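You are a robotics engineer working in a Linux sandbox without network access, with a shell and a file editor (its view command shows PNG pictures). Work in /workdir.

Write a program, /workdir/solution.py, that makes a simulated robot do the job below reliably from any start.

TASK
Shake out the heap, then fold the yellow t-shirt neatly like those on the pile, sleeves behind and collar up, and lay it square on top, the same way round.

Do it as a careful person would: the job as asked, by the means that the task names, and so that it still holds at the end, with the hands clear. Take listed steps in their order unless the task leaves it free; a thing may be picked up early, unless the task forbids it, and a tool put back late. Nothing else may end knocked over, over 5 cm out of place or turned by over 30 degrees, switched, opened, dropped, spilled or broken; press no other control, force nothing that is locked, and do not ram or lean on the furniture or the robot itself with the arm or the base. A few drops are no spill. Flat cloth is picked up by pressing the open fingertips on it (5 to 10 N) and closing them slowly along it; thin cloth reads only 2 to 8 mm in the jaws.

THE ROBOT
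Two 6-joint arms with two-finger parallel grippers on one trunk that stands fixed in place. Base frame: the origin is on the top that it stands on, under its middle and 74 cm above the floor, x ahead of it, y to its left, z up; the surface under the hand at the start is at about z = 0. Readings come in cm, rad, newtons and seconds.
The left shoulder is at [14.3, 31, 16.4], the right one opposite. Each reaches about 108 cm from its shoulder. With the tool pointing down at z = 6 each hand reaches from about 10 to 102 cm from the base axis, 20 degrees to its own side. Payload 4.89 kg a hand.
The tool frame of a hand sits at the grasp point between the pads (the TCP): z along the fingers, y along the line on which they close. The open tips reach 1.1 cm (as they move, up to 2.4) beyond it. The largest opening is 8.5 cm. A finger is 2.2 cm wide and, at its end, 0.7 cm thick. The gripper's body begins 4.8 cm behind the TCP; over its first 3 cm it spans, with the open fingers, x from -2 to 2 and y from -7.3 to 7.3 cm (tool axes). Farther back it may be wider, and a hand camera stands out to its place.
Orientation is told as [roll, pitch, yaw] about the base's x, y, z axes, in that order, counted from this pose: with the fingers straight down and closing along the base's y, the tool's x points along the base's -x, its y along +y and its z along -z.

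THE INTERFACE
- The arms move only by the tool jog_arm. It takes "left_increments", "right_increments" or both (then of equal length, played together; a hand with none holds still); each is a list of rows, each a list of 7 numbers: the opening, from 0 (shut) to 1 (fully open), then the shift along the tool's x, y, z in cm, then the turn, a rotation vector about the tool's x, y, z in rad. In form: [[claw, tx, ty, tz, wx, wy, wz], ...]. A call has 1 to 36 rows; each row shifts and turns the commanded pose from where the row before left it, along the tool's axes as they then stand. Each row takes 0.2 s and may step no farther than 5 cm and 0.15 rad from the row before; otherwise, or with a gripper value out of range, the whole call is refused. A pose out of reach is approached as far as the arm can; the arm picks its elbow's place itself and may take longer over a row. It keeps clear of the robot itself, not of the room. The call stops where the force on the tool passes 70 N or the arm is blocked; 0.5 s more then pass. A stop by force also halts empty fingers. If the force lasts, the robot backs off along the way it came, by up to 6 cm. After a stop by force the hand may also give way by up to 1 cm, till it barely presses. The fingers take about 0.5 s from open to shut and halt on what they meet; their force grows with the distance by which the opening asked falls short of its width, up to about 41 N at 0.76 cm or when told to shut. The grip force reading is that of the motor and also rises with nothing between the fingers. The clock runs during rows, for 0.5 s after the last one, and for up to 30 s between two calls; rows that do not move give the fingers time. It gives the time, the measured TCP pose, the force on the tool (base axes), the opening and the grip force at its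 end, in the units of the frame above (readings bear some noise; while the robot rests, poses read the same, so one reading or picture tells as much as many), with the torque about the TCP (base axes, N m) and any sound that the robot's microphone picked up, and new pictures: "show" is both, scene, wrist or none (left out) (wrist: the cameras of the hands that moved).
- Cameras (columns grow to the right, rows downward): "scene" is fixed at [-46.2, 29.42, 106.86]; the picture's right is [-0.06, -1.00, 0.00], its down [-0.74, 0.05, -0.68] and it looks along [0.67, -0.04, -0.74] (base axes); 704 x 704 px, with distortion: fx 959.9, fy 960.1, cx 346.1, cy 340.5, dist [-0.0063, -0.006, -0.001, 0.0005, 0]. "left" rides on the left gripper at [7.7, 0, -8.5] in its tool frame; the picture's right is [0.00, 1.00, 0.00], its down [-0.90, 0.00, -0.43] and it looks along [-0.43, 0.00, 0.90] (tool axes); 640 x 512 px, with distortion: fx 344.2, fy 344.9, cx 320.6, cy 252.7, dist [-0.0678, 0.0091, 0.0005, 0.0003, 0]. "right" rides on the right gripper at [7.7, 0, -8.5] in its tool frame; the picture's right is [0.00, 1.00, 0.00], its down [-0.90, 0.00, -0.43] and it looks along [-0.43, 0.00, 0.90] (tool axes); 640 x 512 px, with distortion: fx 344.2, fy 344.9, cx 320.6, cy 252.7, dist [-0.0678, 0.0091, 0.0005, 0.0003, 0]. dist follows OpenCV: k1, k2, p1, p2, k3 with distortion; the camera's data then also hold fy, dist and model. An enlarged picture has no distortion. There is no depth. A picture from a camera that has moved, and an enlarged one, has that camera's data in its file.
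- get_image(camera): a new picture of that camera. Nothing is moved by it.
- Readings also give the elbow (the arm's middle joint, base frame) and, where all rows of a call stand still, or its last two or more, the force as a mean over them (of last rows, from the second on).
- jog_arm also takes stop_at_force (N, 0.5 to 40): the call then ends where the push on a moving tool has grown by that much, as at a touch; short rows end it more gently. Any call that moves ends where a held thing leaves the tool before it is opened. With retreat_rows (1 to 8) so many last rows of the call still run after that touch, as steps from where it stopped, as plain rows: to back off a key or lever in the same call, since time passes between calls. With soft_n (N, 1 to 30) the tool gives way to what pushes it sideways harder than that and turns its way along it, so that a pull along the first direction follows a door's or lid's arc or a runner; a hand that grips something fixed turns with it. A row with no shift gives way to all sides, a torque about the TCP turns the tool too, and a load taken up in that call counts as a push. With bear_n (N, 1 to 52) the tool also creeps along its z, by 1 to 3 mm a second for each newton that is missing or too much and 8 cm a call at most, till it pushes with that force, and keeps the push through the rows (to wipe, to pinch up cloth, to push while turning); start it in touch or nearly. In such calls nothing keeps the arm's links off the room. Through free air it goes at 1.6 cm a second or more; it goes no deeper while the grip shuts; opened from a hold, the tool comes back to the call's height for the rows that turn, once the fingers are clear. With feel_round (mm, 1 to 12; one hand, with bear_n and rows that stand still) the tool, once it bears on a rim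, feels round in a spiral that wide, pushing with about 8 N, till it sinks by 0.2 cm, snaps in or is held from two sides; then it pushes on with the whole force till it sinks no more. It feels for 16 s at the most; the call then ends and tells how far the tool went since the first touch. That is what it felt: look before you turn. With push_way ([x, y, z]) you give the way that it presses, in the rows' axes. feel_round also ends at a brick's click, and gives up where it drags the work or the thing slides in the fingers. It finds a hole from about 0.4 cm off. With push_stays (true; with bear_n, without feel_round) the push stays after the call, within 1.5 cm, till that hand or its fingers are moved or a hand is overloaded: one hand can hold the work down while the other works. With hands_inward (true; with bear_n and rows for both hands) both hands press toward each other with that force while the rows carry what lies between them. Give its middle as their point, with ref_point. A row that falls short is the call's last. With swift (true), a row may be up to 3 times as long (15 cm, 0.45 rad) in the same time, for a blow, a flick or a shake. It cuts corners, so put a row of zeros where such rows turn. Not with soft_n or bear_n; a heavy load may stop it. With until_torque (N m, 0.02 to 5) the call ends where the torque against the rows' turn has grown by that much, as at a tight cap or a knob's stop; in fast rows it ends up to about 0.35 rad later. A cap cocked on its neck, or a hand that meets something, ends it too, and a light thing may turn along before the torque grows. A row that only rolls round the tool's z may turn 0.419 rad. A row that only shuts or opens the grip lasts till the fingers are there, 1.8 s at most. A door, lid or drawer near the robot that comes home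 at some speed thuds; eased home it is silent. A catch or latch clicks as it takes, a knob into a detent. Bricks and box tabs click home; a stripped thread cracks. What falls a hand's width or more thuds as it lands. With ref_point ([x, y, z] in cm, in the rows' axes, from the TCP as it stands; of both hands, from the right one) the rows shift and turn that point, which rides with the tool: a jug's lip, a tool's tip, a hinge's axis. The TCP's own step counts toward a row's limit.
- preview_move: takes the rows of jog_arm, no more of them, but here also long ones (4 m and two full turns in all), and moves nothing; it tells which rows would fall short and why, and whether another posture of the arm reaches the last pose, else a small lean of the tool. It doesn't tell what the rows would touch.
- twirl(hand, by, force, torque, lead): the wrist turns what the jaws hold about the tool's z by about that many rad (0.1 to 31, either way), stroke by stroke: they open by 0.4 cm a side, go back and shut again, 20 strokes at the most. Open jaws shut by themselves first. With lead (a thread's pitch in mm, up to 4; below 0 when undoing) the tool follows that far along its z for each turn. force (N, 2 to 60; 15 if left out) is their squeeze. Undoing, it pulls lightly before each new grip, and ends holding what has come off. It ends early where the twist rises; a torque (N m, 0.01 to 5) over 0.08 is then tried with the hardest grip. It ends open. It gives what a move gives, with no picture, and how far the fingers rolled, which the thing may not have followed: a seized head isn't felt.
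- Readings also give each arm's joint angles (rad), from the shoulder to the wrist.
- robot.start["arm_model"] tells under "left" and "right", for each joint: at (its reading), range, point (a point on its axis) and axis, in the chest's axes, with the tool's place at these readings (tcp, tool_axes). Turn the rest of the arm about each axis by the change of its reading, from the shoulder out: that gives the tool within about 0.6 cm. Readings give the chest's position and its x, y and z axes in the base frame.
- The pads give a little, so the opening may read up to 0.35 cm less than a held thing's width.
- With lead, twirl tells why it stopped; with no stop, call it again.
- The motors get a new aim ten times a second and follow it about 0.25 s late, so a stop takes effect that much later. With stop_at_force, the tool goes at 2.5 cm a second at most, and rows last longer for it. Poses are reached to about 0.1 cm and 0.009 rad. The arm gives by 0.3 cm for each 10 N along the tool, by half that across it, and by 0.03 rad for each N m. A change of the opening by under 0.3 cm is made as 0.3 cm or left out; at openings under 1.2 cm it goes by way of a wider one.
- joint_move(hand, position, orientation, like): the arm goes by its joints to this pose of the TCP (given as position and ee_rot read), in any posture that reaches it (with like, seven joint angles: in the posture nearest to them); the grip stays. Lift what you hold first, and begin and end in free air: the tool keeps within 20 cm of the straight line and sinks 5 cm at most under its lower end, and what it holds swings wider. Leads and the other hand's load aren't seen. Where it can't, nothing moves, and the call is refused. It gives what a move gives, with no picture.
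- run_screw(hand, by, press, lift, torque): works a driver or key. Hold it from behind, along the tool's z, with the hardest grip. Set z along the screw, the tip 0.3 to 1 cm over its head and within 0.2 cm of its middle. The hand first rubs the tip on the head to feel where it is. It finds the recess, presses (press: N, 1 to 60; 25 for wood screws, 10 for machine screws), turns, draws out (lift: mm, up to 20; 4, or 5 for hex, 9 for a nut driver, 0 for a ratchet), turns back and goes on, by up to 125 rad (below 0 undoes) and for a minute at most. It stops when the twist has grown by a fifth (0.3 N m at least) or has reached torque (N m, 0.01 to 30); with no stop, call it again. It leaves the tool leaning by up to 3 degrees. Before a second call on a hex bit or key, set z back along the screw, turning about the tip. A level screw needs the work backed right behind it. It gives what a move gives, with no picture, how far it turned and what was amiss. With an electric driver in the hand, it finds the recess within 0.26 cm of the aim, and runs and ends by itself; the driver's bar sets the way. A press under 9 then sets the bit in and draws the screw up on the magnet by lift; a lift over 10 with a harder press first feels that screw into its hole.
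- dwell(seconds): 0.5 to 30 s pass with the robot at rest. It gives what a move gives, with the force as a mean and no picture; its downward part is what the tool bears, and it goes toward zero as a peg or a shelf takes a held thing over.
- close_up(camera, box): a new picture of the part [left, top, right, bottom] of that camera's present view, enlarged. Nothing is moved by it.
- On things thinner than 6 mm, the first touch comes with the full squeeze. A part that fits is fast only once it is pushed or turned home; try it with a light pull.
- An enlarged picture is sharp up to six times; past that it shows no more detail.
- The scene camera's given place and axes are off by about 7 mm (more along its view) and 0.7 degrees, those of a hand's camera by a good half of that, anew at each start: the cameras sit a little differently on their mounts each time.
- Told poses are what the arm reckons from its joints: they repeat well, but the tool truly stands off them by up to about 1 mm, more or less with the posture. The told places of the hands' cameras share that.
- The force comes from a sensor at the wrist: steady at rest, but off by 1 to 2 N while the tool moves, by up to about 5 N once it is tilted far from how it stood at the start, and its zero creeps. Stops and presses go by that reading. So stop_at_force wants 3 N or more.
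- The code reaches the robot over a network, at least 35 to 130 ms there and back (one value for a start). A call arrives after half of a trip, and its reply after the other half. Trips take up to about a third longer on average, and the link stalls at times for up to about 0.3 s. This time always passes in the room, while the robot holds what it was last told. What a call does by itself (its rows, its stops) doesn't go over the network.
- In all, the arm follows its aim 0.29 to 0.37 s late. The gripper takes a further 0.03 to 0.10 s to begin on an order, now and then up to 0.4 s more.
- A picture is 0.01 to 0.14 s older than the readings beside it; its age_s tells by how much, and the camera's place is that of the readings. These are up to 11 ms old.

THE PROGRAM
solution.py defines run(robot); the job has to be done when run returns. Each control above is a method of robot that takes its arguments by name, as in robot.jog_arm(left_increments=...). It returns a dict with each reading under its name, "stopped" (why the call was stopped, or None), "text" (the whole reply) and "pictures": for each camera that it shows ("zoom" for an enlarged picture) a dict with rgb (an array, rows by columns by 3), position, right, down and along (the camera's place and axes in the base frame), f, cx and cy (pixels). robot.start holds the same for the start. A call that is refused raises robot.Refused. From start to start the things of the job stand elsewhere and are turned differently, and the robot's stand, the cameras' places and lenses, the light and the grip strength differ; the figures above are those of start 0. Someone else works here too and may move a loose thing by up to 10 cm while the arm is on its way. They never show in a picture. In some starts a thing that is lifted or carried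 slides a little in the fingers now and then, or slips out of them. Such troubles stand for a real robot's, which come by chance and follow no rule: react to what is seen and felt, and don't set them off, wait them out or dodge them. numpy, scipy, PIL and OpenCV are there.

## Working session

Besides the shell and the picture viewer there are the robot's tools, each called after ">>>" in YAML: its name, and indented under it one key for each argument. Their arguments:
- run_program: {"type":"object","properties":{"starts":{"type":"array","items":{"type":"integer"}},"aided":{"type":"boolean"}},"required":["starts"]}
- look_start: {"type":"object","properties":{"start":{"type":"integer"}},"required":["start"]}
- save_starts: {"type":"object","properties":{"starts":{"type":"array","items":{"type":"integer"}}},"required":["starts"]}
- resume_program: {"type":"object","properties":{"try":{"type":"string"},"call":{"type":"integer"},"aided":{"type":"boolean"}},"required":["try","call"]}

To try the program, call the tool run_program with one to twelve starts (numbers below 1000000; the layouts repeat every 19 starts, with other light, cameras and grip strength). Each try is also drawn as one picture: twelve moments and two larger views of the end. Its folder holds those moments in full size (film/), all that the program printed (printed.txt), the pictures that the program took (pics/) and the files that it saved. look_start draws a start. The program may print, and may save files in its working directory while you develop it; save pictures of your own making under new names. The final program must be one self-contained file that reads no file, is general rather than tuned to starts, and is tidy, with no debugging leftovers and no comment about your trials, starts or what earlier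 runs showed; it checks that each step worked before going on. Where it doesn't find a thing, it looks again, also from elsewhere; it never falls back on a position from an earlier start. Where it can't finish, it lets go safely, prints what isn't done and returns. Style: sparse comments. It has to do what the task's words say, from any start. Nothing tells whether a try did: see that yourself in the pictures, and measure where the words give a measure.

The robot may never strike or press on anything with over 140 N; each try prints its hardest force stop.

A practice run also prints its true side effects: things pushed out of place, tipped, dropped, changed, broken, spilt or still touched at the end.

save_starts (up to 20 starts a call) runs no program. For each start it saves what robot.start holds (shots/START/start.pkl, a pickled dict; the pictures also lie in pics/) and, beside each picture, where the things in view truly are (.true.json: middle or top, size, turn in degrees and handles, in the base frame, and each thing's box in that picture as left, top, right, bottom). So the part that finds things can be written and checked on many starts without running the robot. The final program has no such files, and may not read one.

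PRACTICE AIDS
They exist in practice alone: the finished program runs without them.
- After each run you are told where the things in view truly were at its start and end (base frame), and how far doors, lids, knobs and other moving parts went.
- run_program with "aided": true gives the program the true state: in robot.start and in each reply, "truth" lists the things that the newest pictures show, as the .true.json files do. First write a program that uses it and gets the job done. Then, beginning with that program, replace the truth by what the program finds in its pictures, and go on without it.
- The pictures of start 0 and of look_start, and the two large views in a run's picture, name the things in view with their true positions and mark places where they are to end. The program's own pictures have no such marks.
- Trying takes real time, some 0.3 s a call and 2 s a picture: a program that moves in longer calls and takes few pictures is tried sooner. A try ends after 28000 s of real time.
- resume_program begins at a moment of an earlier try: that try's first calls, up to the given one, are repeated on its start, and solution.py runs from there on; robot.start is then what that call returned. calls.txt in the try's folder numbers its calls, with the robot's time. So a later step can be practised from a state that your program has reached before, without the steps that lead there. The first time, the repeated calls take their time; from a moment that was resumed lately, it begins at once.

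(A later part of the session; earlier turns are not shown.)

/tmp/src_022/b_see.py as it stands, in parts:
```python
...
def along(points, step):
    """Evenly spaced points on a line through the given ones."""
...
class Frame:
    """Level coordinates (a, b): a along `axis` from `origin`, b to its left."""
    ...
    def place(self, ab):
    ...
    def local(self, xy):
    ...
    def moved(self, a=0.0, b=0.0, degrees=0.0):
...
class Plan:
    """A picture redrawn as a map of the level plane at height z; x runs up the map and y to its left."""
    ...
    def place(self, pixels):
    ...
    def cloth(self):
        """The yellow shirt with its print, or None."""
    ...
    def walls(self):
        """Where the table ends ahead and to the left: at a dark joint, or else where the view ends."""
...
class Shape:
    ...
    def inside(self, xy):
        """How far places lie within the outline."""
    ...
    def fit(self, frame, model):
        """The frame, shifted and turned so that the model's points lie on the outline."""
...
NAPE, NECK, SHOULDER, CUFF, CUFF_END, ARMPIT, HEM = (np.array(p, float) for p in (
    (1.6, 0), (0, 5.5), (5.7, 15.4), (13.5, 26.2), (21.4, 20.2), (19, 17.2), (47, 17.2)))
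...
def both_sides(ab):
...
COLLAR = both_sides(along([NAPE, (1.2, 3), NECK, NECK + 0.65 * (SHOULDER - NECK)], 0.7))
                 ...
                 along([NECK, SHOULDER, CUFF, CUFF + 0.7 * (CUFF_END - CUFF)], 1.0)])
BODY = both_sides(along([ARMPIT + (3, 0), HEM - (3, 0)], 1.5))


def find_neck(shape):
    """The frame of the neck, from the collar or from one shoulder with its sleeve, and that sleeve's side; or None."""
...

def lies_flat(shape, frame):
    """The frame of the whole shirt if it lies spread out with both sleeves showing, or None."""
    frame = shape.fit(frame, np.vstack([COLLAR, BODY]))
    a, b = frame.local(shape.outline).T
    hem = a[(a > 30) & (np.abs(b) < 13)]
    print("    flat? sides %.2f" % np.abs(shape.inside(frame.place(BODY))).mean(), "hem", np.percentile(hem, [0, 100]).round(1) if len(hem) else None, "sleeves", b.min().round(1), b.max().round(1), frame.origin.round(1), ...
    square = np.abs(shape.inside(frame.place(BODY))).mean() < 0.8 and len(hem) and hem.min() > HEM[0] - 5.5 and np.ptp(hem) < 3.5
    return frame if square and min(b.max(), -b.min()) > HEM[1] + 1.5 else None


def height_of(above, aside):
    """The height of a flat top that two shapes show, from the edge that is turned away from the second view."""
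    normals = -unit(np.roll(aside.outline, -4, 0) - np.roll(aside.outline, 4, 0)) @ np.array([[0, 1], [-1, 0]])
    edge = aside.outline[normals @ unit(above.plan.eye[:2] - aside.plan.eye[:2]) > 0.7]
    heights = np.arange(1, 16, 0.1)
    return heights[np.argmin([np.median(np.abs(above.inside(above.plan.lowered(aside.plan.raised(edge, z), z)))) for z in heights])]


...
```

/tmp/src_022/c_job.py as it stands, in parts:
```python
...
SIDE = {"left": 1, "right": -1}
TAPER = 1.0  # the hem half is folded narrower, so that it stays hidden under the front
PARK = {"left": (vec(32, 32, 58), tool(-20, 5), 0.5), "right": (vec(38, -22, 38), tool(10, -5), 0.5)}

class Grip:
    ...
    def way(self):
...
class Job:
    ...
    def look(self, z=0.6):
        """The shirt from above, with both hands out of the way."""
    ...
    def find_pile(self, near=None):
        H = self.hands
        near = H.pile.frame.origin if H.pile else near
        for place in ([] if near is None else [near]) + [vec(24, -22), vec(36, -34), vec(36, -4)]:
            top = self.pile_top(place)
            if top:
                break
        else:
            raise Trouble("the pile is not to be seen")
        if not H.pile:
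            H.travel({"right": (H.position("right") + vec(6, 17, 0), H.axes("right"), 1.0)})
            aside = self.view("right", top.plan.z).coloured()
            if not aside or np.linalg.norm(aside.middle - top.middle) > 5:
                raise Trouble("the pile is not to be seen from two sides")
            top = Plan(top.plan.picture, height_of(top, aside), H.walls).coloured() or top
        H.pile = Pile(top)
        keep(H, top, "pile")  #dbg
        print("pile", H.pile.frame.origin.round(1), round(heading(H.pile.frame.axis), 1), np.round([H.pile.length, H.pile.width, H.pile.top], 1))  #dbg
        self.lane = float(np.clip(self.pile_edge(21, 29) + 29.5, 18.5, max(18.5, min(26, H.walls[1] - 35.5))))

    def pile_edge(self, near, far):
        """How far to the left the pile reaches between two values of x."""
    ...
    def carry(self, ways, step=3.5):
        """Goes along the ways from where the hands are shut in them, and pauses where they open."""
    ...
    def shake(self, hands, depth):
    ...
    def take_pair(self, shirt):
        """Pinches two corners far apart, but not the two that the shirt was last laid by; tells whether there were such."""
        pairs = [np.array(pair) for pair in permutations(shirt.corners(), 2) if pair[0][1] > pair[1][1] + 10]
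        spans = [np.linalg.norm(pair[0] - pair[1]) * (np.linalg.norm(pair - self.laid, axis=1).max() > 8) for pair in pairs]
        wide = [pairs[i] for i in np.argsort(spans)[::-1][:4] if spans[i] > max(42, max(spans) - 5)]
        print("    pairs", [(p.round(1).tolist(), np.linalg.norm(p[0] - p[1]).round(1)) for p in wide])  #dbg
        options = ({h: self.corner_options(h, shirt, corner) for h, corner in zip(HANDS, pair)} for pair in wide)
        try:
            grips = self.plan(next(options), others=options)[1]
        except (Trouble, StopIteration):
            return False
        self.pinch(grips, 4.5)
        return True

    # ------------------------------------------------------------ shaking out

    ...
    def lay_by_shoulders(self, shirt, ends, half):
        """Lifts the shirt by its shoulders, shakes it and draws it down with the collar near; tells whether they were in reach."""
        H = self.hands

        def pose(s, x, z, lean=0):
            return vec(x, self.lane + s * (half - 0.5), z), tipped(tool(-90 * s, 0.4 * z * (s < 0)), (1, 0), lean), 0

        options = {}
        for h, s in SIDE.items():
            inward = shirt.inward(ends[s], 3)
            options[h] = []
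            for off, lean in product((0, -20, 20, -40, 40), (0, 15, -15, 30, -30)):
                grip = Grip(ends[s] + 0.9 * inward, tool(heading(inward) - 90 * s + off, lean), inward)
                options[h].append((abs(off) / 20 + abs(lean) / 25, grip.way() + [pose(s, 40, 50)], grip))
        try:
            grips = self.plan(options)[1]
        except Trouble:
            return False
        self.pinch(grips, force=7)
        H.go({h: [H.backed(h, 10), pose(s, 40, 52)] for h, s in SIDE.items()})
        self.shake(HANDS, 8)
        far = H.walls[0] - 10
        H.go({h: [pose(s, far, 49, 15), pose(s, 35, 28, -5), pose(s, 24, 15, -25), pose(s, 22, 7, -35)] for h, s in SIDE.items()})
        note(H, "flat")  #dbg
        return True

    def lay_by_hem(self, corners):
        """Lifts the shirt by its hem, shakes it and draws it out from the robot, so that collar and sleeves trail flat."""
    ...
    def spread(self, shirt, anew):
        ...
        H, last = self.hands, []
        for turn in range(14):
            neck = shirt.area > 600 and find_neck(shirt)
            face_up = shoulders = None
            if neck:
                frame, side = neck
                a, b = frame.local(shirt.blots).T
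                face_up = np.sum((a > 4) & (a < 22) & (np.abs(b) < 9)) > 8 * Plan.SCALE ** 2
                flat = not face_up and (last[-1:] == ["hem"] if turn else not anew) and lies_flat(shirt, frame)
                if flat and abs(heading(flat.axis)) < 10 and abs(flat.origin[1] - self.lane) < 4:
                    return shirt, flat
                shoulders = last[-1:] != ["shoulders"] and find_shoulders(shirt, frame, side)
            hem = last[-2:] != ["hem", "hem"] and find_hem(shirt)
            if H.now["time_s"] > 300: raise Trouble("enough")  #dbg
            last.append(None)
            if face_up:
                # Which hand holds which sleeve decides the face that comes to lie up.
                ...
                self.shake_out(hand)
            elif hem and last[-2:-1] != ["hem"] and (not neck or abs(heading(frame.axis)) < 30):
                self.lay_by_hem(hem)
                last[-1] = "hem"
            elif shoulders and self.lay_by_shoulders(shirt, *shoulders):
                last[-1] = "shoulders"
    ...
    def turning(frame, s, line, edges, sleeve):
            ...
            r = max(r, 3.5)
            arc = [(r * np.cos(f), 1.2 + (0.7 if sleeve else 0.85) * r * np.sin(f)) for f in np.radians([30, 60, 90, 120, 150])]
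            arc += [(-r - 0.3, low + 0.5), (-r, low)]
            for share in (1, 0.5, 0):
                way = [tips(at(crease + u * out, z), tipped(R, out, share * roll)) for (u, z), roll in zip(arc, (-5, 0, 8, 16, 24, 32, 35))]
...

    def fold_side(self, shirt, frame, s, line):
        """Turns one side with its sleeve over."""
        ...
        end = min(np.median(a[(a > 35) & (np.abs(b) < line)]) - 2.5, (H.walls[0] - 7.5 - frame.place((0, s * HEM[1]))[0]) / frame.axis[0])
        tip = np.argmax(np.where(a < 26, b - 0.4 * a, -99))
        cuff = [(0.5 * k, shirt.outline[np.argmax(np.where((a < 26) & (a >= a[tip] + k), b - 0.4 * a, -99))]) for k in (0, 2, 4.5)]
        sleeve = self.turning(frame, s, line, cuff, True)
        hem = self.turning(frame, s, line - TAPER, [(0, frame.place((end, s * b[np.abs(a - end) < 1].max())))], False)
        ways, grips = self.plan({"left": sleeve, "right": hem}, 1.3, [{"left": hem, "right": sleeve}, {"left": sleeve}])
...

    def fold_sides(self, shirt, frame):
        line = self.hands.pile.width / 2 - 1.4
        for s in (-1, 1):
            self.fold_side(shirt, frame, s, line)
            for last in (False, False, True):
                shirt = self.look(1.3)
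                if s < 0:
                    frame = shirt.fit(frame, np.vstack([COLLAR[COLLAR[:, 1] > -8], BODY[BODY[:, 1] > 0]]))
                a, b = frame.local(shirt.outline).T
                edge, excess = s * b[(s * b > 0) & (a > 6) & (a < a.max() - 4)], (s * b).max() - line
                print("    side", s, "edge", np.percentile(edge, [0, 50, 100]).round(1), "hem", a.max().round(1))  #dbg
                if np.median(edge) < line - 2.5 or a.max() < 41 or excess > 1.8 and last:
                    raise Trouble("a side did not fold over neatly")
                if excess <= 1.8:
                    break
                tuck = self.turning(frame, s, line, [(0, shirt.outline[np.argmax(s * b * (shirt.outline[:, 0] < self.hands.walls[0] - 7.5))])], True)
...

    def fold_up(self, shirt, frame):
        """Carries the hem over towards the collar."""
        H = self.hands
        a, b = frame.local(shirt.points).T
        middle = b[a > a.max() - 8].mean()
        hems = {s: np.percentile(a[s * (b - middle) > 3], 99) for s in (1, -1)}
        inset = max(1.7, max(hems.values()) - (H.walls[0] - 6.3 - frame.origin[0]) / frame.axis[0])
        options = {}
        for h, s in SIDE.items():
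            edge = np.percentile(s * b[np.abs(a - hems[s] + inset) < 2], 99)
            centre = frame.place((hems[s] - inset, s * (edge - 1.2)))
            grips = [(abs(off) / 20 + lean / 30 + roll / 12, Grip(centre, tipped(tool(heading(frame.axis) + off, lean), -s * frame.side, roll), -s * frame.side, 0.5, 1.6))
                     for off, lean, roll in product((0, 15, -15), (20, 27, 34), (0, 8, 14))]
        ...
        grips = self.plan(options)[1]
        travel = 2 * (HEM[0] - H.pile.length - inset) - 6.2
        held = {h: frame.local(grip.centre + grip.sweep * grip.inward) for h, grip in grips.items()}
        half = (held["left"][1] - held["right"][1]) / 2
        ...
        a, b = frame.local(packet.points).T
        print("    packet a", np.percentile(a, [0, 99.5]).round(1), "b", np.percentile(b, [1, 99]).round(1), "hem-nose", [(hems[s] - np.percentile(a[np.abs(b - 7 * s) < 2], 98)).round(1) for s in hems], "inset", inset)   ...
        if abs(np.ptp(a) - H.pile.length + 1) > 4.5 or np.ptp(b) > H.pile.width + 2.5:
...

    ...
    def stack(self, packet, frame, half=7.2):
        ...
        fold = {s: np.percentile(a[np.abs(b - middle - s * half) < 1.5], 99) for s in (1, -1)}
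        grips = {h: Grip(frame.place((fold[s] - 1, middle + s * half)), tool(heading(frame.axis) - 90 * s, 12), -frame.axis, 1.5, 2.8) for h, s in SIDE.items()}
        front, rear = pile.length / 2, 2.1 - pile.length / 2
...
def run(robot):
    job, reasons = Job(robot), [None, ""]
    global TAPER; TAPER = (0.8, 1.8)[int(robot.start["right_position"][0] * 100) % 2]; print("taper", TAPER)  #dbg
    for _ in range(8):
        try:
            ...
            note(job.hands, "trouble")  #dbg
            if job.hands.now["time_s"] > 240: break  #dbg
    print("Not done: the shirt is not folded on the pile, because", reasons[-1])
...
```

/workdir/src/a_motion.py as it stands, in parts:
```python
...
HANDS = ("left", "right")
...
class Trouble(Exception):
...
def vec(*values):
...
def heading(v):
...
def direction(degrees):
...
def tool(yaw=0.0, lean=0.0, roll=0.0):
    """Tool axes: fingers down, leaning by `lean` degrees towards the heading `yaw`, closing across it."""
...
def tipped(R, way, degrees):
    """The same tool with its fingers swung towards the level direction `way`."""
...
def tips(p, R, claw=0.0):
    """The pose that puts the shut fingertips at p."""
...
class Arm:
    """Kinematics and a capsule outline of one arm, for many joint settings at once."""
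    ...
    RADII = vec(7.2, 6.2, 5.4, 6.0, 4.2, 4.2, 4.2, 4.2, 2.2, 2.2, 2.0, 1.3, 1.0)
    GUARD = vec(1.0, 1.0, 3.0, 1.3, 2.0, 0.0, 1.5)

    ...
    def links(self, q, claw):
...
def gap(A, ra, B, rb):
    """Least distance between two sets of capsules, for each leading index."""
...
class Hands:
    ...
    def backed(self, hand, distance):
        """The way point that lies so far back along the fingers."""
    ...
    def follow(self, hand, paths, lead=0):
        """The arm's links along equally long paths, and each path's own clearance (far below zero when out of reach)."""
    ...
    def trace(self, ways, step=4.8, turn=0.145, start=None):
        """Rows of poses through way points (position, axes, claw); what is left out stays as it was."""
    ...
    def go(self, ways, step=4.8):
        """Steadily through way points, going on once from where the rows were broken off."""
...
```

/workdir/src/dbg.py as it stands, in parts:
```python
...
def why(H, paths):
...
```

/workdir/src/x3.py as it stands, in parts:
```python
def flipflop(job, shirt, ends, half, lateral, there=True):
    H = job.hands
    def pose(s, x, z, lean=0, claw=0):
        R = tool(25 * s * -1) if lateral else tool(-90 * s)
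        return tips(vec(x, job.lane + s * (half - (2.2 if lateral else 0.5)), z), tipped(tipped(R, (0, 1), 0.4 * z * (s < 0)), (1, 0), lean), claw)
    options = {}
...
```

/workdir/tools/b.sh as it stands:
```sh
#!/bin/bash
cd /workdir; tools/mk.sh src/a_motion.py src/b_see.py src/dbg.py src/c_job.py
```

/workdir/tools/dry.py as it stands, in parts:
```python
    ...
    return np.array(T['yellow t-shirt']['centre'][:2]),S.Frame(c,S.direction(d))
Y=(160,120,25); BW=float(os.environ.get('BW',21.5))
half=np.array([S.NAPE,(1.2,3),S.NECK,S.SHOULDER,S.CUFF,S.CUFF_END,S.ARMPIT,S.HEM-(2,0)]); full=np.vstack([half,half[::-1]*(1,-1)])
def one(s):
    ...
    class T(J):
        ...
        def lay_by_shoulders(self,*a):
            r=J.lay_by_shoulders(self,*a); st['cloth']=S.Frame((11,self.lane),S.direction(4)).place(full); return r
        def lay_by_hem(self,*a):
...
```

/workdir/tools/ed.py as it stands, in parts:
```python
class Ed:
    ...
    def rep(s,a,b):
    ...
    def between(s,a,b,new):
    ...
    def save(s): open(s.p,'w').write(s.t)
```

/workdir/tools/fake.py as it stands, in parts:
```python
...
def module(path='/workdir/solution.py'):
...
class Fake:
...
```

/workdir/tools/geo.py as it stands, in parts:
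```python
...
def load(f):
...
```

```bash
cd /workdir && tools/b.sh && cat > /tmp/t1.py <<'EOF'
import sys; sys.path.insert(0,'/workdir/tools')
from fake import *
S=module(); from types import SimpleNamespace
F=Fake(S,0); H=S.Hands(F); H.walls=S.vec(64,75)
H.go({"left":[(S.vec(36,36,30),S.tool(-90),0)],"right":[(S.vec(36,8,30),S.tool(90),0)]})
def pose(s,x,y,z,lean,claw,tw=0,roll=0):
    return S.tips(S.vec(x,y,z),S.tipped(S.tipped(S.tool(-90*s+tw),(0,1),roll),(1,0),lean),claw)
def ev(p):
    paths=H.trace({"left":[p]}); paths={"left":paths["left"]}
    return round(H.follow("left",[paths["left"]])[1][0],1), S.why(H,paths)[1:4]
print('hold',ev(pose(1,17.5,38.8,1.8,-42,0)),'open',ev(pose(1,17.5,38.8,1.8,-42,.3)),'blocked',ev(pose(1,16.6,38.8,1.8,-45,.3)))
print('brush 18.5', ev(pose(1,15.5,31.3,1.8,-48,.3)))
for y in (31.3,34,36.8):
  for lean in (-35,-42,-50):
    for tw in (0,25,-25):
      print(y,lean,tw,[ev(pose(1,17.5,y,z,lean,.3,tw)) for z in (1.8,4.5)])
EOF
python /tmp/t1.py; grep -n "" runs/024_start19/calls.txt | tail -5; grep -n "left_joint\|left_position\|left_ee" runs/024_start19/printed.txt | head
```

```text
hold (np.float64(2.6), ('left', 'own', 'palm')) open (np.float64(2.2), ('left', 'own', 'palm')) blocked (np.float64(1.9), ('left', 'own', 'palm'))
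brush 18.5 (np.float64(2.3), ('left', 'own', 'palm'))
31.3 -35 0 [(np.float64(1.8), ('left', 'own', 'palm')), (np.float64(1.1), ('left', 'own', 'palm'))]
31.3 -35 25 [(np.float64(2.0), ('left', 'own', 'palm')), (np.float64(1.3), ('left', 'own', 'palm'))]
31.3 -35 -25 [(np.float64(2.3), ('left', 'own', 'palm')), (np.float64(1.6), ('left', 'own', 'palm'))]
31.3 -42 0 [(np.float64(3.1), ('left', 'own', 'palm')), (np.float64(2.5), ('left', 'own', 'palm'))]
31.3 -42 25 [(np.float64(3.3), ('left', 'own', 'palm')), (np.float64(2.6), ('left', 'own', 'palm'))]
31.3 -42 -25 [(np.float64(3.6), ('left', 'own', 'palm')), (np.float64(2.9), ('left', 'own', 'palm'))]
31.3 -50 0 [(np.float64(4.0), ('left', 'table', 'palm')), (np.float64(3.9), ('left', 'own', 'palm'))]
31.3 -50 25 [(np.float64(4.3), ('left', 'table', 'palm')), (np.float64(4.1), ('left', 'own', 'palm'))]
31.3 -50 -25 [(np.float64(4.3), ('left', 'table', 'palm')), (np.float64(4.4), ('left', 'own', 'palm'))]
34 -35 0 [(np.float64(1.1), ('left', 'own', 'palm')), (np.float64(0.3), ('left', 'own', 'palm'))]
34 -35 25 [(np.float64(1.1), ('left', 'own', 'palm')), (np.float64(0.3), ('left', 'own', 'palm'))]
34 -35 -25 [(np.float64(1.8), ('left', 'own', 'palm')), (np.float64(1.0), ('left', 'own', 'palm'))]
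34 -42 0 [(np.float64(2.5), ('left', 'own', 'palm')), (np.float64(1.8), ('left', 'own', 'palm'))]
34 -42 25 [(np.float64(2.5), ('left', 'own', 'palm')), (np.float64(1.8), ('left', 'own', 'palm'))]
34 -42 -25 [(np.float64(3.1), ('left', 'own', 'palm')), (np.float64(2.4), ('left', 'own', 'palm'))]
34 -50 0 [(np.float64(4.0), ('left', 'table', 'palm')), (np.float64(3.3), ('left', 'own', 'palm'))]
34 -50 25 [(np.float64(4.1), ('left', 'own', 'palm')), (np.float64(3.3), ('left', 'own', 'palm'))]
34 -50 -25 [(np.float64(4.3), ('left', 'table', 'palm')), (np.float64(3.9), ('left', 'own', 'palm'))]
36.8 -35 0 [(np.float64(0.7), ('left', 'own', 'palm')), (np.float64(-0.0), ('left', 'own', 'palm'))]
36.8 -35 25 [(np.float64(0.6), ('left', 'own', 'palm')), (np.float64(-0.2), ('left', 'own', 'palm'))]
36.8 -35 -25 [(np.float64(1.6), ('left', 'own', 'palm')), (np.float64(0.8), ('left', 'own', 'palm'))]
36.8 -42 0 [(np.float64(2.2), ('left', 'own', 'palm')), (np.float64(1.4), ('left', 'own', 'palm'))]
36.8 -42 25 [(np.float64(2.0), ('left', 'own', 'palm')), (np.float64(1.3), ('left', 'own', 'palm'))]
36.8 -42 -25 [(np.float64(3.0), ('left', 'own', 'palm')), (np.float64(2.2), ('left', 'own', 'palm'))]
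36.8 -50 0 [(np.float64(3.8), ('left', 'own', 'palm')), (np.float64(3.0), ('left', 'own', 'palm'))]
36.8 -50 25 [(np.float64(3.7), ('left', 'own', 'palm')), (np.float64(2.9), ('left', 'own', 'palm'))]
36.8 -50 -25 [(np.float64(3.7), ('left', 'own', 'tips')), (np.float64(3.7), ('left', 'own', 'palm'))]
48:48 113.3 s get_image
49:49 117.5 s jog_arm
50:50 117.6 s get_image
51:51 119.0 s jog_arm
52:52 120.3 s jog_arm
15:left_position: [18.26, 38.79, 3.52]
16:left_ee_rot: [-0.777, -0.002, -1.571]
21:left_joint angles: [-0.365, -0.122, 0.0, 2.606, 1.742, 1.822, -1.838]
```

```bash
cd /workdir && cat > /tmp/t2.py <<'EOF'
import sys; sys.path.insert(0,'/workdir/tools')
from fake import *
S=module()
F=Fake(S,0); H=S.Hands(F); H.walls=S.vec(64,75)
H.go({"left":[(S.vec(36,36,30),S.tool(-90),0)],"right":[(S.vec(36,8,30),S.tool(90),0)]})
N = "base sh up el fore w1 w2 w3 palm cam box heel tips".split(); r=S.Arm.RADII
def pose(x,y,z,lean,claw,tw=0):
    return S.tips(S.vec(x,y,z),S.tipped(S.tool(-90+tw),(1,0),lean),claw)
def tab(L):
    out=[(round(float(S.gap(L[:,a:a+1],r[a:a+1],L[:,b:b+1],r[b:b+1])[0]),1),N[a]+'-'+N[b]) for a in range(5,13) for b in range(3)]
    return sorted(out)[:6]
def ev(p):
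    path=H.trace({"left":[p]})["left"]; return tab(H.follow("left",[path])[0][0][-1:])
q=np.array([-0.365, -0.122, 2.606, 1.742, 1.822, -1.838])
print('blocked q',tab(H.arms['left'].links(q[None],0.3)))
print('hold',ev(pose(17.5,38.8,1.8,-42,0)))
print('brush ok',ev(pose(15.5,31.3,1.8,-48,.3)))
for y in (31.3,34,36.8):
    for lean in (-42,-48):
        for z in (1.8,4): print(y,lean,z,ev(pose(17.5,y,z,lean,.3)))
EOF
python /tmp/t2.py; grep -h "near the robot\|blocked" runs/*/printed.txt | cut -c1-140 | sort | uniq -c
```

```text
blocked q [(3.6, 'tips-base'), (4.5, 'heel-base'), (4.8, 'palm-sh'), (5.2, 'palm-base'), (6.2, 'heel-sh'), (6.8, 'palm-up')]
hold [(5.3, 'tips-base'), (5.6, 'palm-sh'), (6.0, 'palm-base'), (6.1, 'heel-base'), (7.4, 'palm-up'), (7.8, 'heel-sh')]
brush ok [(5.3, 'palm-sh'), (6.3, 'palm-up'), (6.5, 'heel-sh'), (6.7, 'tips-base'), (7.4, 'heel-up'), (7.5, 'heel-base')]
31.3 -42 1.8 [(6.1, 'palm-sh'), (7.0, 'palm-up'), (7.4, 'heel-sh'), (8.0, 'tips-base'), (8.4, 'heel-up'), (8.6, 'heel-base')]
31.3 -42 4 [(5.6, 'palm-sh'), (6.3, 'heel-sh'), (6.5, 'palm-up'), (7.2, 'heel-up'), (7.6, 'tips-sh'), (8.0, 'tips-base')]
31.3 -48 1.8 [(7.3, 'palm-sh'), (8.1, 'heel-sh'), (8.2, 'palm-up'), (8.2, 'tips-base'), (9.1, 'heel-base'), (9.1, 'heel-up')]
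31.3 -48 4 [(6.7, 'palm-sh'), (7.0, 'heel-sh'), (7.6, 'palm-up'), (7.9, 'heel-up'), (7.9, 'tips-sh'), (8.2, 'tips-base')]
34 -42 1.8 [(5.5, 'palm-sh'), (6.3, 'tips-base'), (6.6, 'palm-up'), (6.9, 'heel-sh'), (7.0, 'heel-base'), (7.4, 'palm-base')]
34 -42 4 [(4.9, 'palm-sh'), (5.7, 'heel-sh'), (6.0, 'palm-up'), (6.3, 'tips-base'), (6.9, 'heel-up'), (7.0, 'heel-base')]
34 -48 1.8 [(6.6, 'tips-base'), (6.7, 'palm-sh'), (7.6, 'heel-base'), (7.6, 'heel-sh'), (7.8, 'palm-up'), (8.3, 'palm-base')]
34 -48 4 [(6.0, 'palm-sh'), (6.4, 'heel-sh'), (6.6, 'tips-base'), (7.2, 'palm-up'), (7.4, 'tips-sh'), (7.6, 'heel-base')]
36.8 -42 1.8 [(5.0, 'tips-base'), (5.2, 'palm-sh'), (5.8, 'heel-base'), (6.2, 'palm-base'), (6.6, 'heel-sh'), (6.7, 'palm-up')]
36.8 -42 4 [(4.5, 'palm-sh'), (5.0, 'tips-base'), (5.4, 'heel-sh'), (5.8, 'heel-base'), (6.1, 'palm-up'), (6.2, 'palm-base')]
36.8 -48 1.8 [(5.3, 'tips-base'), (6.4, 'heel-base'), (6.4, 'palm-sh'), (7.2, 'palm-base'), (7.4, 'heel-sh'), (7.8, 'palm-up')]
36.8 -48 4 [(5.3, 'tips-base'), (5.7, 'palm-sh'), (6.2, 'heel-sh'), (6.4, 'heel-base'), (7.2, 'palm-base'), (7.2, 'palm-up')]
      1 stopped: stopped in row 1 (left hand): the arm was blocked (arm near the robot's body); the commanded pose is now the measured one
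      1 stopped: stopped in row 12 (left hand): the arm was blocked; the commanded pose is now the measured one
      1 stopped: stopped in row 13 (left hand): the arm was blocked (forearm on something outside); the commanded pose is now the measured one
      1 stopped: stopped in row 14 (left hand): the arm was blocked (forearm on something outside); the commanded pose is now the measured one
      1 stopped: stopped in row 2 (left hand): the arm was blocked (forearm on something outside); the commanded pose is now the measured one
      4 stopped: stopped in row 3 (left hand): the arm was blocked (forearm on something outside); the commanded pose is now the measured one
      1 stopped: stopped in row 3 (left hand): the arm was blocked; the commanded pose is now the measured one
      1 stopped: stopped in row 4 (left hand): the arm was blocked (arm near the robot's body); the commanded pose is now the measured one
      1 stopped: stopped in row 4 (left hand): the arm was blocked; the commanded pose is now the measured one
      1 stopped: stopped in row 6 (left hand): the arm was blocked (forearm on something outside); the commanded pose is now the measured one
      5 stopped: stopped in row 6 (left hand): the arm was blocked; the commanded pose is now the measured one
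      1 stopped: stopped in row 7 (right hand): the arm was blocked; the commanded pose is now the measured one
      3 stopped: stopped in row 9 (left hand): the arm was blocked (forearm on something outside); the commanded pose is now the measured one
      1 stopped: stopped in row 9 (left hand): the arm was blocked; the commanded pose is now the measured one
```

```bash
cd /workdir && rm -rf /tmp/src_024 && cp -r src /tmp/src_024 && cat > /tmp/e1.py <<'EOF'
import sys; sys.path.insert(0,'/workdir/tools')
from ed import Ed
Ed('a_motion.py').rep("GUARD = vec(1.0, 1.0, 3.0, 1.3, 2.0, 0.0, 1.5)","GUARD = vec(1.0, 1.0, 3.0, 1.3, 2.0, 0.0, 3.2)").save()

b=Ed('b_see.py')
b.between("def lies_flat(","def height_of(",'''def flanks(shape, frame, stations):
    """The b of the right and the left edge at these values of a."""
    a, b = frame.local(shape.outline).T
    near = np.abs(a - np.reshape(stations, (-1, 1))) < 0.5
    return np.where(near, b, 99).min(1), np.where(near, b, -99).max(1)


def lies_flat(shape, frame):
    """The frame of the whole shirt if its body lies spread out, or None. The sleeves may be turned under."""
    stations = np.arange(25, 43.0)
    frame = shape.fit(frame, COLLAR)
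    for _ in range(2):
        frame = frame.moved(degrees=np.degrees(np.median(np.mean(flanks(shape, frame, stations), 0) / stations)))
    right, left = flanks(shape, frame, stations)
    a, b = frame.local(shape.outline).T
    hem = a[(a > 30) & (np.abs(b) < 13)]
    print("    flat? widths", (left - right)[::4].round(1), "middles", ((left + right) / 2)[::4].round(1), "collar %.2f" % np.abs(shape.inside(frame.place(COLLAR))).mean(), "hem", np.percentile(hem, [0, 100]).round(1) if len(hem) else None, "sleeves", b.min().round(1), b.max().round(1), frame.origin.round(1), round(heading(frame.axis), 1))  #dbg
    wide = (left - right > 2 * HEM[1] - stations / 9).all() and np.abs(left + right).max() < 2.4
    long = len(hem) and hem.min() > HEM[0] - 2.5 and np.ptp(hem) < 2.5
    return frame if wide and long and np.abs(shape.inside(frame.place(COLLAR))).mean() < 0.6 else None


''')
b.rep("BODY = both_sides(along([ARMPIT + (3, 0), HEM - (3, 0)], 1.5))\n","")
b.save()

c=Ed('c_job.py')
c.rep("TAPER = 1.0  # the hem half is folded narrower, so that it stays hidden under the front\n","")
c.rep("self.pile_edge(21, 29) + 29.5, 18.5, max(18.5, min(26, H.walls[1] - 35.5))","self.pile_edge(19, 31) + 26, 18.5, max(18.5, min(24, H.walls[1] - 35.5))")
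c.rep('''        def pose(s, x, z, lean=0):
            return vec(x, self.lane + s * (half - 0.5), z), tipped(tool(-90 * s, 0.4 * z * (s < 0)), (1, 0), lean), 0
''','''        def pose(s, x, z, lean=0, claw=0):
            return tips(vec(x, self.lane + s * (half - 0.5), z), tipped(tool(-90 * s, 0.4 * z * (s < 0)), (1, 0), lean), claw)
''')
c.rep("grip.way() + [pose(s, 40, 50)], grip))","grip.way() + [pose(s, 38, 48)], grip))")
c.between("        H.go({h: [H.backed(h, 10), pose(s, 40, 52)]","        return True\n\n    def lay_by_hem",'''        length = HEM[0] + 2.4 - 0.58 * half
        far = min(H.walls[0] - 8, length + 14.5)
        H.go({h: [H.backed(h, 10), pose(s, 38, length + 8)] for h, s in SIDE.items()})
        self.shake(HANDS, 8)
        self.carry({h: [pose(s, far, length + 5, 25), pose(s, far, length + 1.5, 25), pose(s, 36, 21, -10), pose(s, 22, 5, -36), pose(s, 17.5, 1.8, -45),
                        pose(s, 17.5, 1.8, -45, 0.3), pose(s, 17.5, 4, -47, 0.3), pose(s, 24, 11, -40, 0.3)] for h, s in SIDE.items()}, 4.8)
''')
c.rep('''(last[-1:] == ["hem"] if turn else not anew)''','''(last[-1:] == ["shoulders"] if turn else not anew)''')
c.rep("abs(heading(flat.axis)) < 10 and","abs(heading(flat.axis)) < 7 and")
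c.rep('''elif hem and last[-2:-1] != ["hem"] and (not neck or abs(heading(frame.axis)) < 30):
                self.lay_by_hem(hem)
                last[-1] = "hem"
            elif shoulders''','elif shoulders')
c.rep('''            arc = [(r * np.cos(f), 1.2 + (0.7 if sleeve else 0.85) * r * np.sin(f)) for f in np.radians([30, 60, 90, 120, 150])]
            arc += [(-r - 0.3, low + 0.5), (-r, low)]
''','''            arc = [(r * u, 1.2 + r * z) for u, z in ((0.87, 0.42), (0.5, 0.8), (0, 1), (-0.38, 0.87), (-0.77, 0.5))]
            arc += [(-r - 0.3, low + 0.5), (-r, low)]
''')
c.rep('''        tip = np.argmax(np.where(a < 26, b - 0.4 * a, -99))
        cuff = [(0.5 * k, shirt.outline[np.argmax(np.where((a < 26) & (a >= a[tip] + k), b - 0.4 * a, -99))]) for k in (0, 2, 4.5)]
''','''        spots = [np.argmax(np.where(np.abs(a - station) < 1, b, -99)) for station in (10, 12.5, 15, 17.5)]
        cuff = [(0.3 * abs(a[i] - 12.5) + 0.3 * (b.max() - b[i]), shirt.outline[i]) for i in spots]
''')
c.rep("line - TAPER, [","line, [")
c.between("    def fold_sides(","    def fold_up(",'''    def fold_sides(self, shirt, frame):
        line = self.hands.pile.width / 2 - 1.35
        for s in (-1, 1):
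            outline = frame.local(shirt.outline[::4])
            fixed = outline[(np.abs(outline[:, 1]) < 6) & (outline[:, 0] < 5) | (s * outline[:, 1] < -7) & (outline[:, 0] < 43)]
            self.fold_side(shirt, frame, s, line)
            shirt = self.look(1.3)
            frame = shirt.fit(frame, fixed)
            edge = s * flanks(shirt, frame, np.arange(6, 45))[s > 0]
            print("    side", s, "edge", edge[::3].round(1), "max", edge.max().round(1), "hem", frame.local(shirt.outline)[:, 0].max().round(1), frame.origin.round(1), round(heading(frame.axis), 1))  #dbg
            if edge.min() < line - 3.5 or edge.max() > line + 2.5:
                raise Trouble("a side did not fold over neatly")
        return shirt, frame

''')
c.between("        a, b = frame.local(shirt.points).T\n        middle = b[a > a.max()","            grips = [(abs(off) / 20 + lean / 30 + roll / 12",'''        a, b = frame.local(shirt.points).T
        hem = min(np.percentile(a[np.abs(b - 6 * s) < 2], 99) for s in (1, -1))
        station = min(hem - 1.7, (H.walls[0] - 6.3 - frame.origin[0]) / frame.axis[0])
        edges = flanks(shirt, frame, [station])
        options = {}
        for h, s in SIDE.items():
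            centre = frame.place((station, edges[s > 0][0] - 1.2 * s))
''')
c.rep('''        travel = 2 * (HEM[0] - H.pile.length - inset) - 6.2
''','''        # The stiff layers take up some length in the fold and in a bend ahead of the fingers.
        travel = 2 * (station - H.pile.length - 4.5)
''')
c.rep('''"hem-nose", [(hems[s] - np.percentile(a[np.abs(b - 7 * s) < 2], 98)).round(1) for s in hems], "inset", inset)''','''"nose", [np.percentile(a[np.abs(b - 7 * s) < 1.5], 99).round(1) for s in (1, -1)], "hem", hem.round(1), "station", round(station, 1))''')
c.rep("tool(heading(frame.axis) - 90 * s, 12), -frame.axis, 1.5, 2.8)","tipped(tool(heading(frame.axis) - 90 * s, 12), -frame.axis, 8), -frame.axis, 1.5, 2.5)")
c.rep('''    global TAPER; TAPER = (0.8, 1.8)[int(robot.start["right_position"][0] * 100) % 2]; print("taper", TAPER)  #dbg\n''',"")
c.save()
EOF
python /tmp/e1.py && tools/b.sh && python - <<'EOF'
import re
t=open('/workdir/tools/dry.py').read()
t=t.replace("st['cloth']=S.Frame((11,self.lane),S.direction(4)).place(full); return r","st['G']=S.Frame((11.5,self.lane),S.direction(0)); ab=st['ab']=S.along(np.vstack([full,full[:1]]),.3); ab[ab[:,0]>44.9,0]=47; ab[:,1]=np.clip(ab[:,1],-BW,BW); st['cloth']=st['G'].place(ab); return r")
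t=t.replace("os.environ.get('BW',21.5)","os.environ.get('BW',20)")
open('/workdir/tools/dry.py','w').write(t)
EOF
(python tools/dry.py -q 0 2 5 6 14 > /tmp/d1.txt 2>&1 &) ; python tools/dry.py -q 1 3 7 17 18 > /tmp/d2.txt 2>&1; sleep 20; cat /tmp/d1.txt /tmp/d2.txt | cut -c1-170
```

```text
===== 0
@0 survey walls [64.  75.2]
@0 survey pile [ 22.8 -15.4] 31.0 [25.4 22.6  6.5]
@79 fold_side     choose: room 0.9 cost 3.6
@79 fold_side   tight 0.9 (0.9, 'left', 'pile', 'heel', 2)
@79 fold_side   tight 0.9 (1.0, 'left', 'joint/reach', 0)
@118 stack pile [ 22.9 -15.4] 31.0 [25.4 22.6  6.5]
@136 check_stack The yellow shirt lies folded on the pile.
@136 check_stack lane 24.0 time 140 cpu 8
===== 2
@0 survey walls [64.  75.2]
@0 survey pile [ 22.5 -14.1] -27.2 [25.3 22.6  6.6]
@79 fold_side     choose: room 0.9 cost 3.6
@79 fold_side   tight 0.9 (0.9, 'left', 'joint/reach', 0)
@117 stack pile [ 22.6 -14.1] -26.9 [25.4 22.5  6.6]
@137 check_stack The yellow shirt lies folded on the pile.
@137 check_stack lane 24.0 time 140 cpu 8
===== 5
@0 survey walls [64.  65.3]
@0 survey pile [ 25.9 -28. ] -14.9 [25.3 22.5  6.7]
@117 stack pile [ 26. -28.] -14.9 [25.4 22.5  6.7]
@117 stack     choose: room 0.7 cost 5.5
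@117 stack   tight 0.7 (0.7, 'right', 'ownfore', 'cam', 7)
@117 stack   tight 0.3 (0.3, 'arms', 'tips-box', 0)
@138 check_stack The yellow shirt lies folded on the pile.
@138 check_stack lane 18.5 time 141 cpu 9
===== 6
@0 survey walls [64.  65.3]
@0 survey pile [ 18.8 -14.4] -0.8 [25.1 22.3  7. ]
@114 stack pile [ 18.9 -14.4] -0.9 [25.2 22.4  7. ]
@133 check_stack The yellow shirt lies folded on the pile.
@133 check_stack lane 22.2 time 137 cpu 9
===== 14
@0 survey walls [64.  55.5]
@0 survey pile [ 14.8 -19.7] -5.9 [25.4 22.6  6.6]
@115 stack pile [ 14.8 -19.7] -5.9 [25.4 22.6  6.6]
@134 check_stack The yellow shirt lies folded on the pile.
@134 check_stack lane 18.5 time 138 cpu 9
===== 1
@0 survey walls [64.  65.3]
@0 survey pile [ 18.  -17.6] 7.8 [25.2 22.4  7. ]
@114 stack pile [ 18.  -17.6] 8.1 [25.2 22.4  7. ]
@133 check_stack The yellow shirt lies folded on the pile.
@133 check_stack lane 20.3 time 137 cpu 10
===== 3
@0 survey walls [64.  65.3]
@0 survey pile [ 28.7 -20.3] -23.0 [25.3 22.5  6.7]
@117 stack pile [ 28.6 -20.3] -23.2 [25.3 22.5  6.7]
@136 check_stack The yellow shirt lies folded on the pile.
@136 check_stack lane 20.2 time 140 cpu 9
===== 7
@0 survey walls [64.  55.5]
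@0 survey pile [ 14.9 -21.4] -7.0 [25.2 22.5  6.9]
@90 fold_side   tight 1.0 (1.0, 'left', 'own', 'cam', 2)
@115 stack pile [ 14.9 -21.4] -7.0 [25.2 22.5  6.9]
@135 check_stack The yellow shirt lies folded on the pile.
@135 check_stack lane 18.5 time 138 cpu 9
===== 17
@0 survey walls [64.  55.5]
@0 survey pile [ 15.6 -21.4] -9.0 [25.2 22.4  7. ]
@90 fold_side   tight 1.0 (1.0, 'left', 'own', 'cam', 2)
@115 stack pile [ 15.7 -21.4] -9.1 [25.2 22.4  7. ]
@135 check_stack The yellow shirt lies folded on the pile.
@135 check_stack lane 18.5 time 139 cpu 9
===== 18
@0 survey walls [64.  55.5]
@0 survey pile [ 25.6 -21. ] 23.9 [25.2 22.3  7. ]
@115 stack pile [ 25.6 -21. ] 23.8 [25.2 22.4  7. ]
@134 check_stack The yellow shirt lies folded on the pile.
@134 check_stack lane 18.6 time 139 cpu 8
```

```bash
cd /workdir && sed -i 's/time_s"\] > 300: raise/time_s"] > 215: raise/; s/time_s"\] > 240: break/time_s"] > 130: break/' src/c_job.py && tools/b.sh && cat > /tmp/t3.py <<'EOF'
import sys,glob; sys.path.insert(0,'/workdir/tools')
from fake import *
S=module()
for f in ['023_start33/v05','023_start33/v09']+[f'022_start{k}/v06' for k in (19,22,24,28,31,33,35,37)]:
    try: p=pickle.load(open(f'/workdir/runs/{f}_look.pkl','rb'))
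    except Exception as e: print(f,'-'); continue
    sh=S.Plan(p,0.6,p['walls']).cloth(); print(f); n=S.find_neck(sh)
    if n: print('   ->',bool(S.lies_flat(sh,n[0])))
EOF
python /tmp/t3.py
```

```text
023_start33/v05
    neck fits [0.34, 0.92, 0.99]
    flat? widths [32.7 32.4 32.4 32.5 32.7] middles [ 0.4  0.1  0.  -0.1 -0.2] collar 0.43 hem [45.7 47.4] sleeves -18.2 21.5 [11.3 18.5] -1.7
   -> True
023_start33/v09
    neck fits [0.74, 0.91, 0.92]
022_start19/v06
    neck fits [0.93, 0.9, 0.88]
022_start22/v06
    neck fits [0.76, 0.84, 0.78]
022_start24/v06
    neck fits [0.96, 0.86, 0.94]
022_start28/v06
    neck fits [1.02, 0.95, 0.92]
022_start31/v06
    neck fits [0.78, 0.97, 0.91]
022_start33/v06
    neck fits [0.58, 0.77, 0.89]
022_start35/v06
    neck fits [0.54, 0.95, 0.84]
022_start37/v06
    neck fits [0.72, 0.95, 0.88]
```

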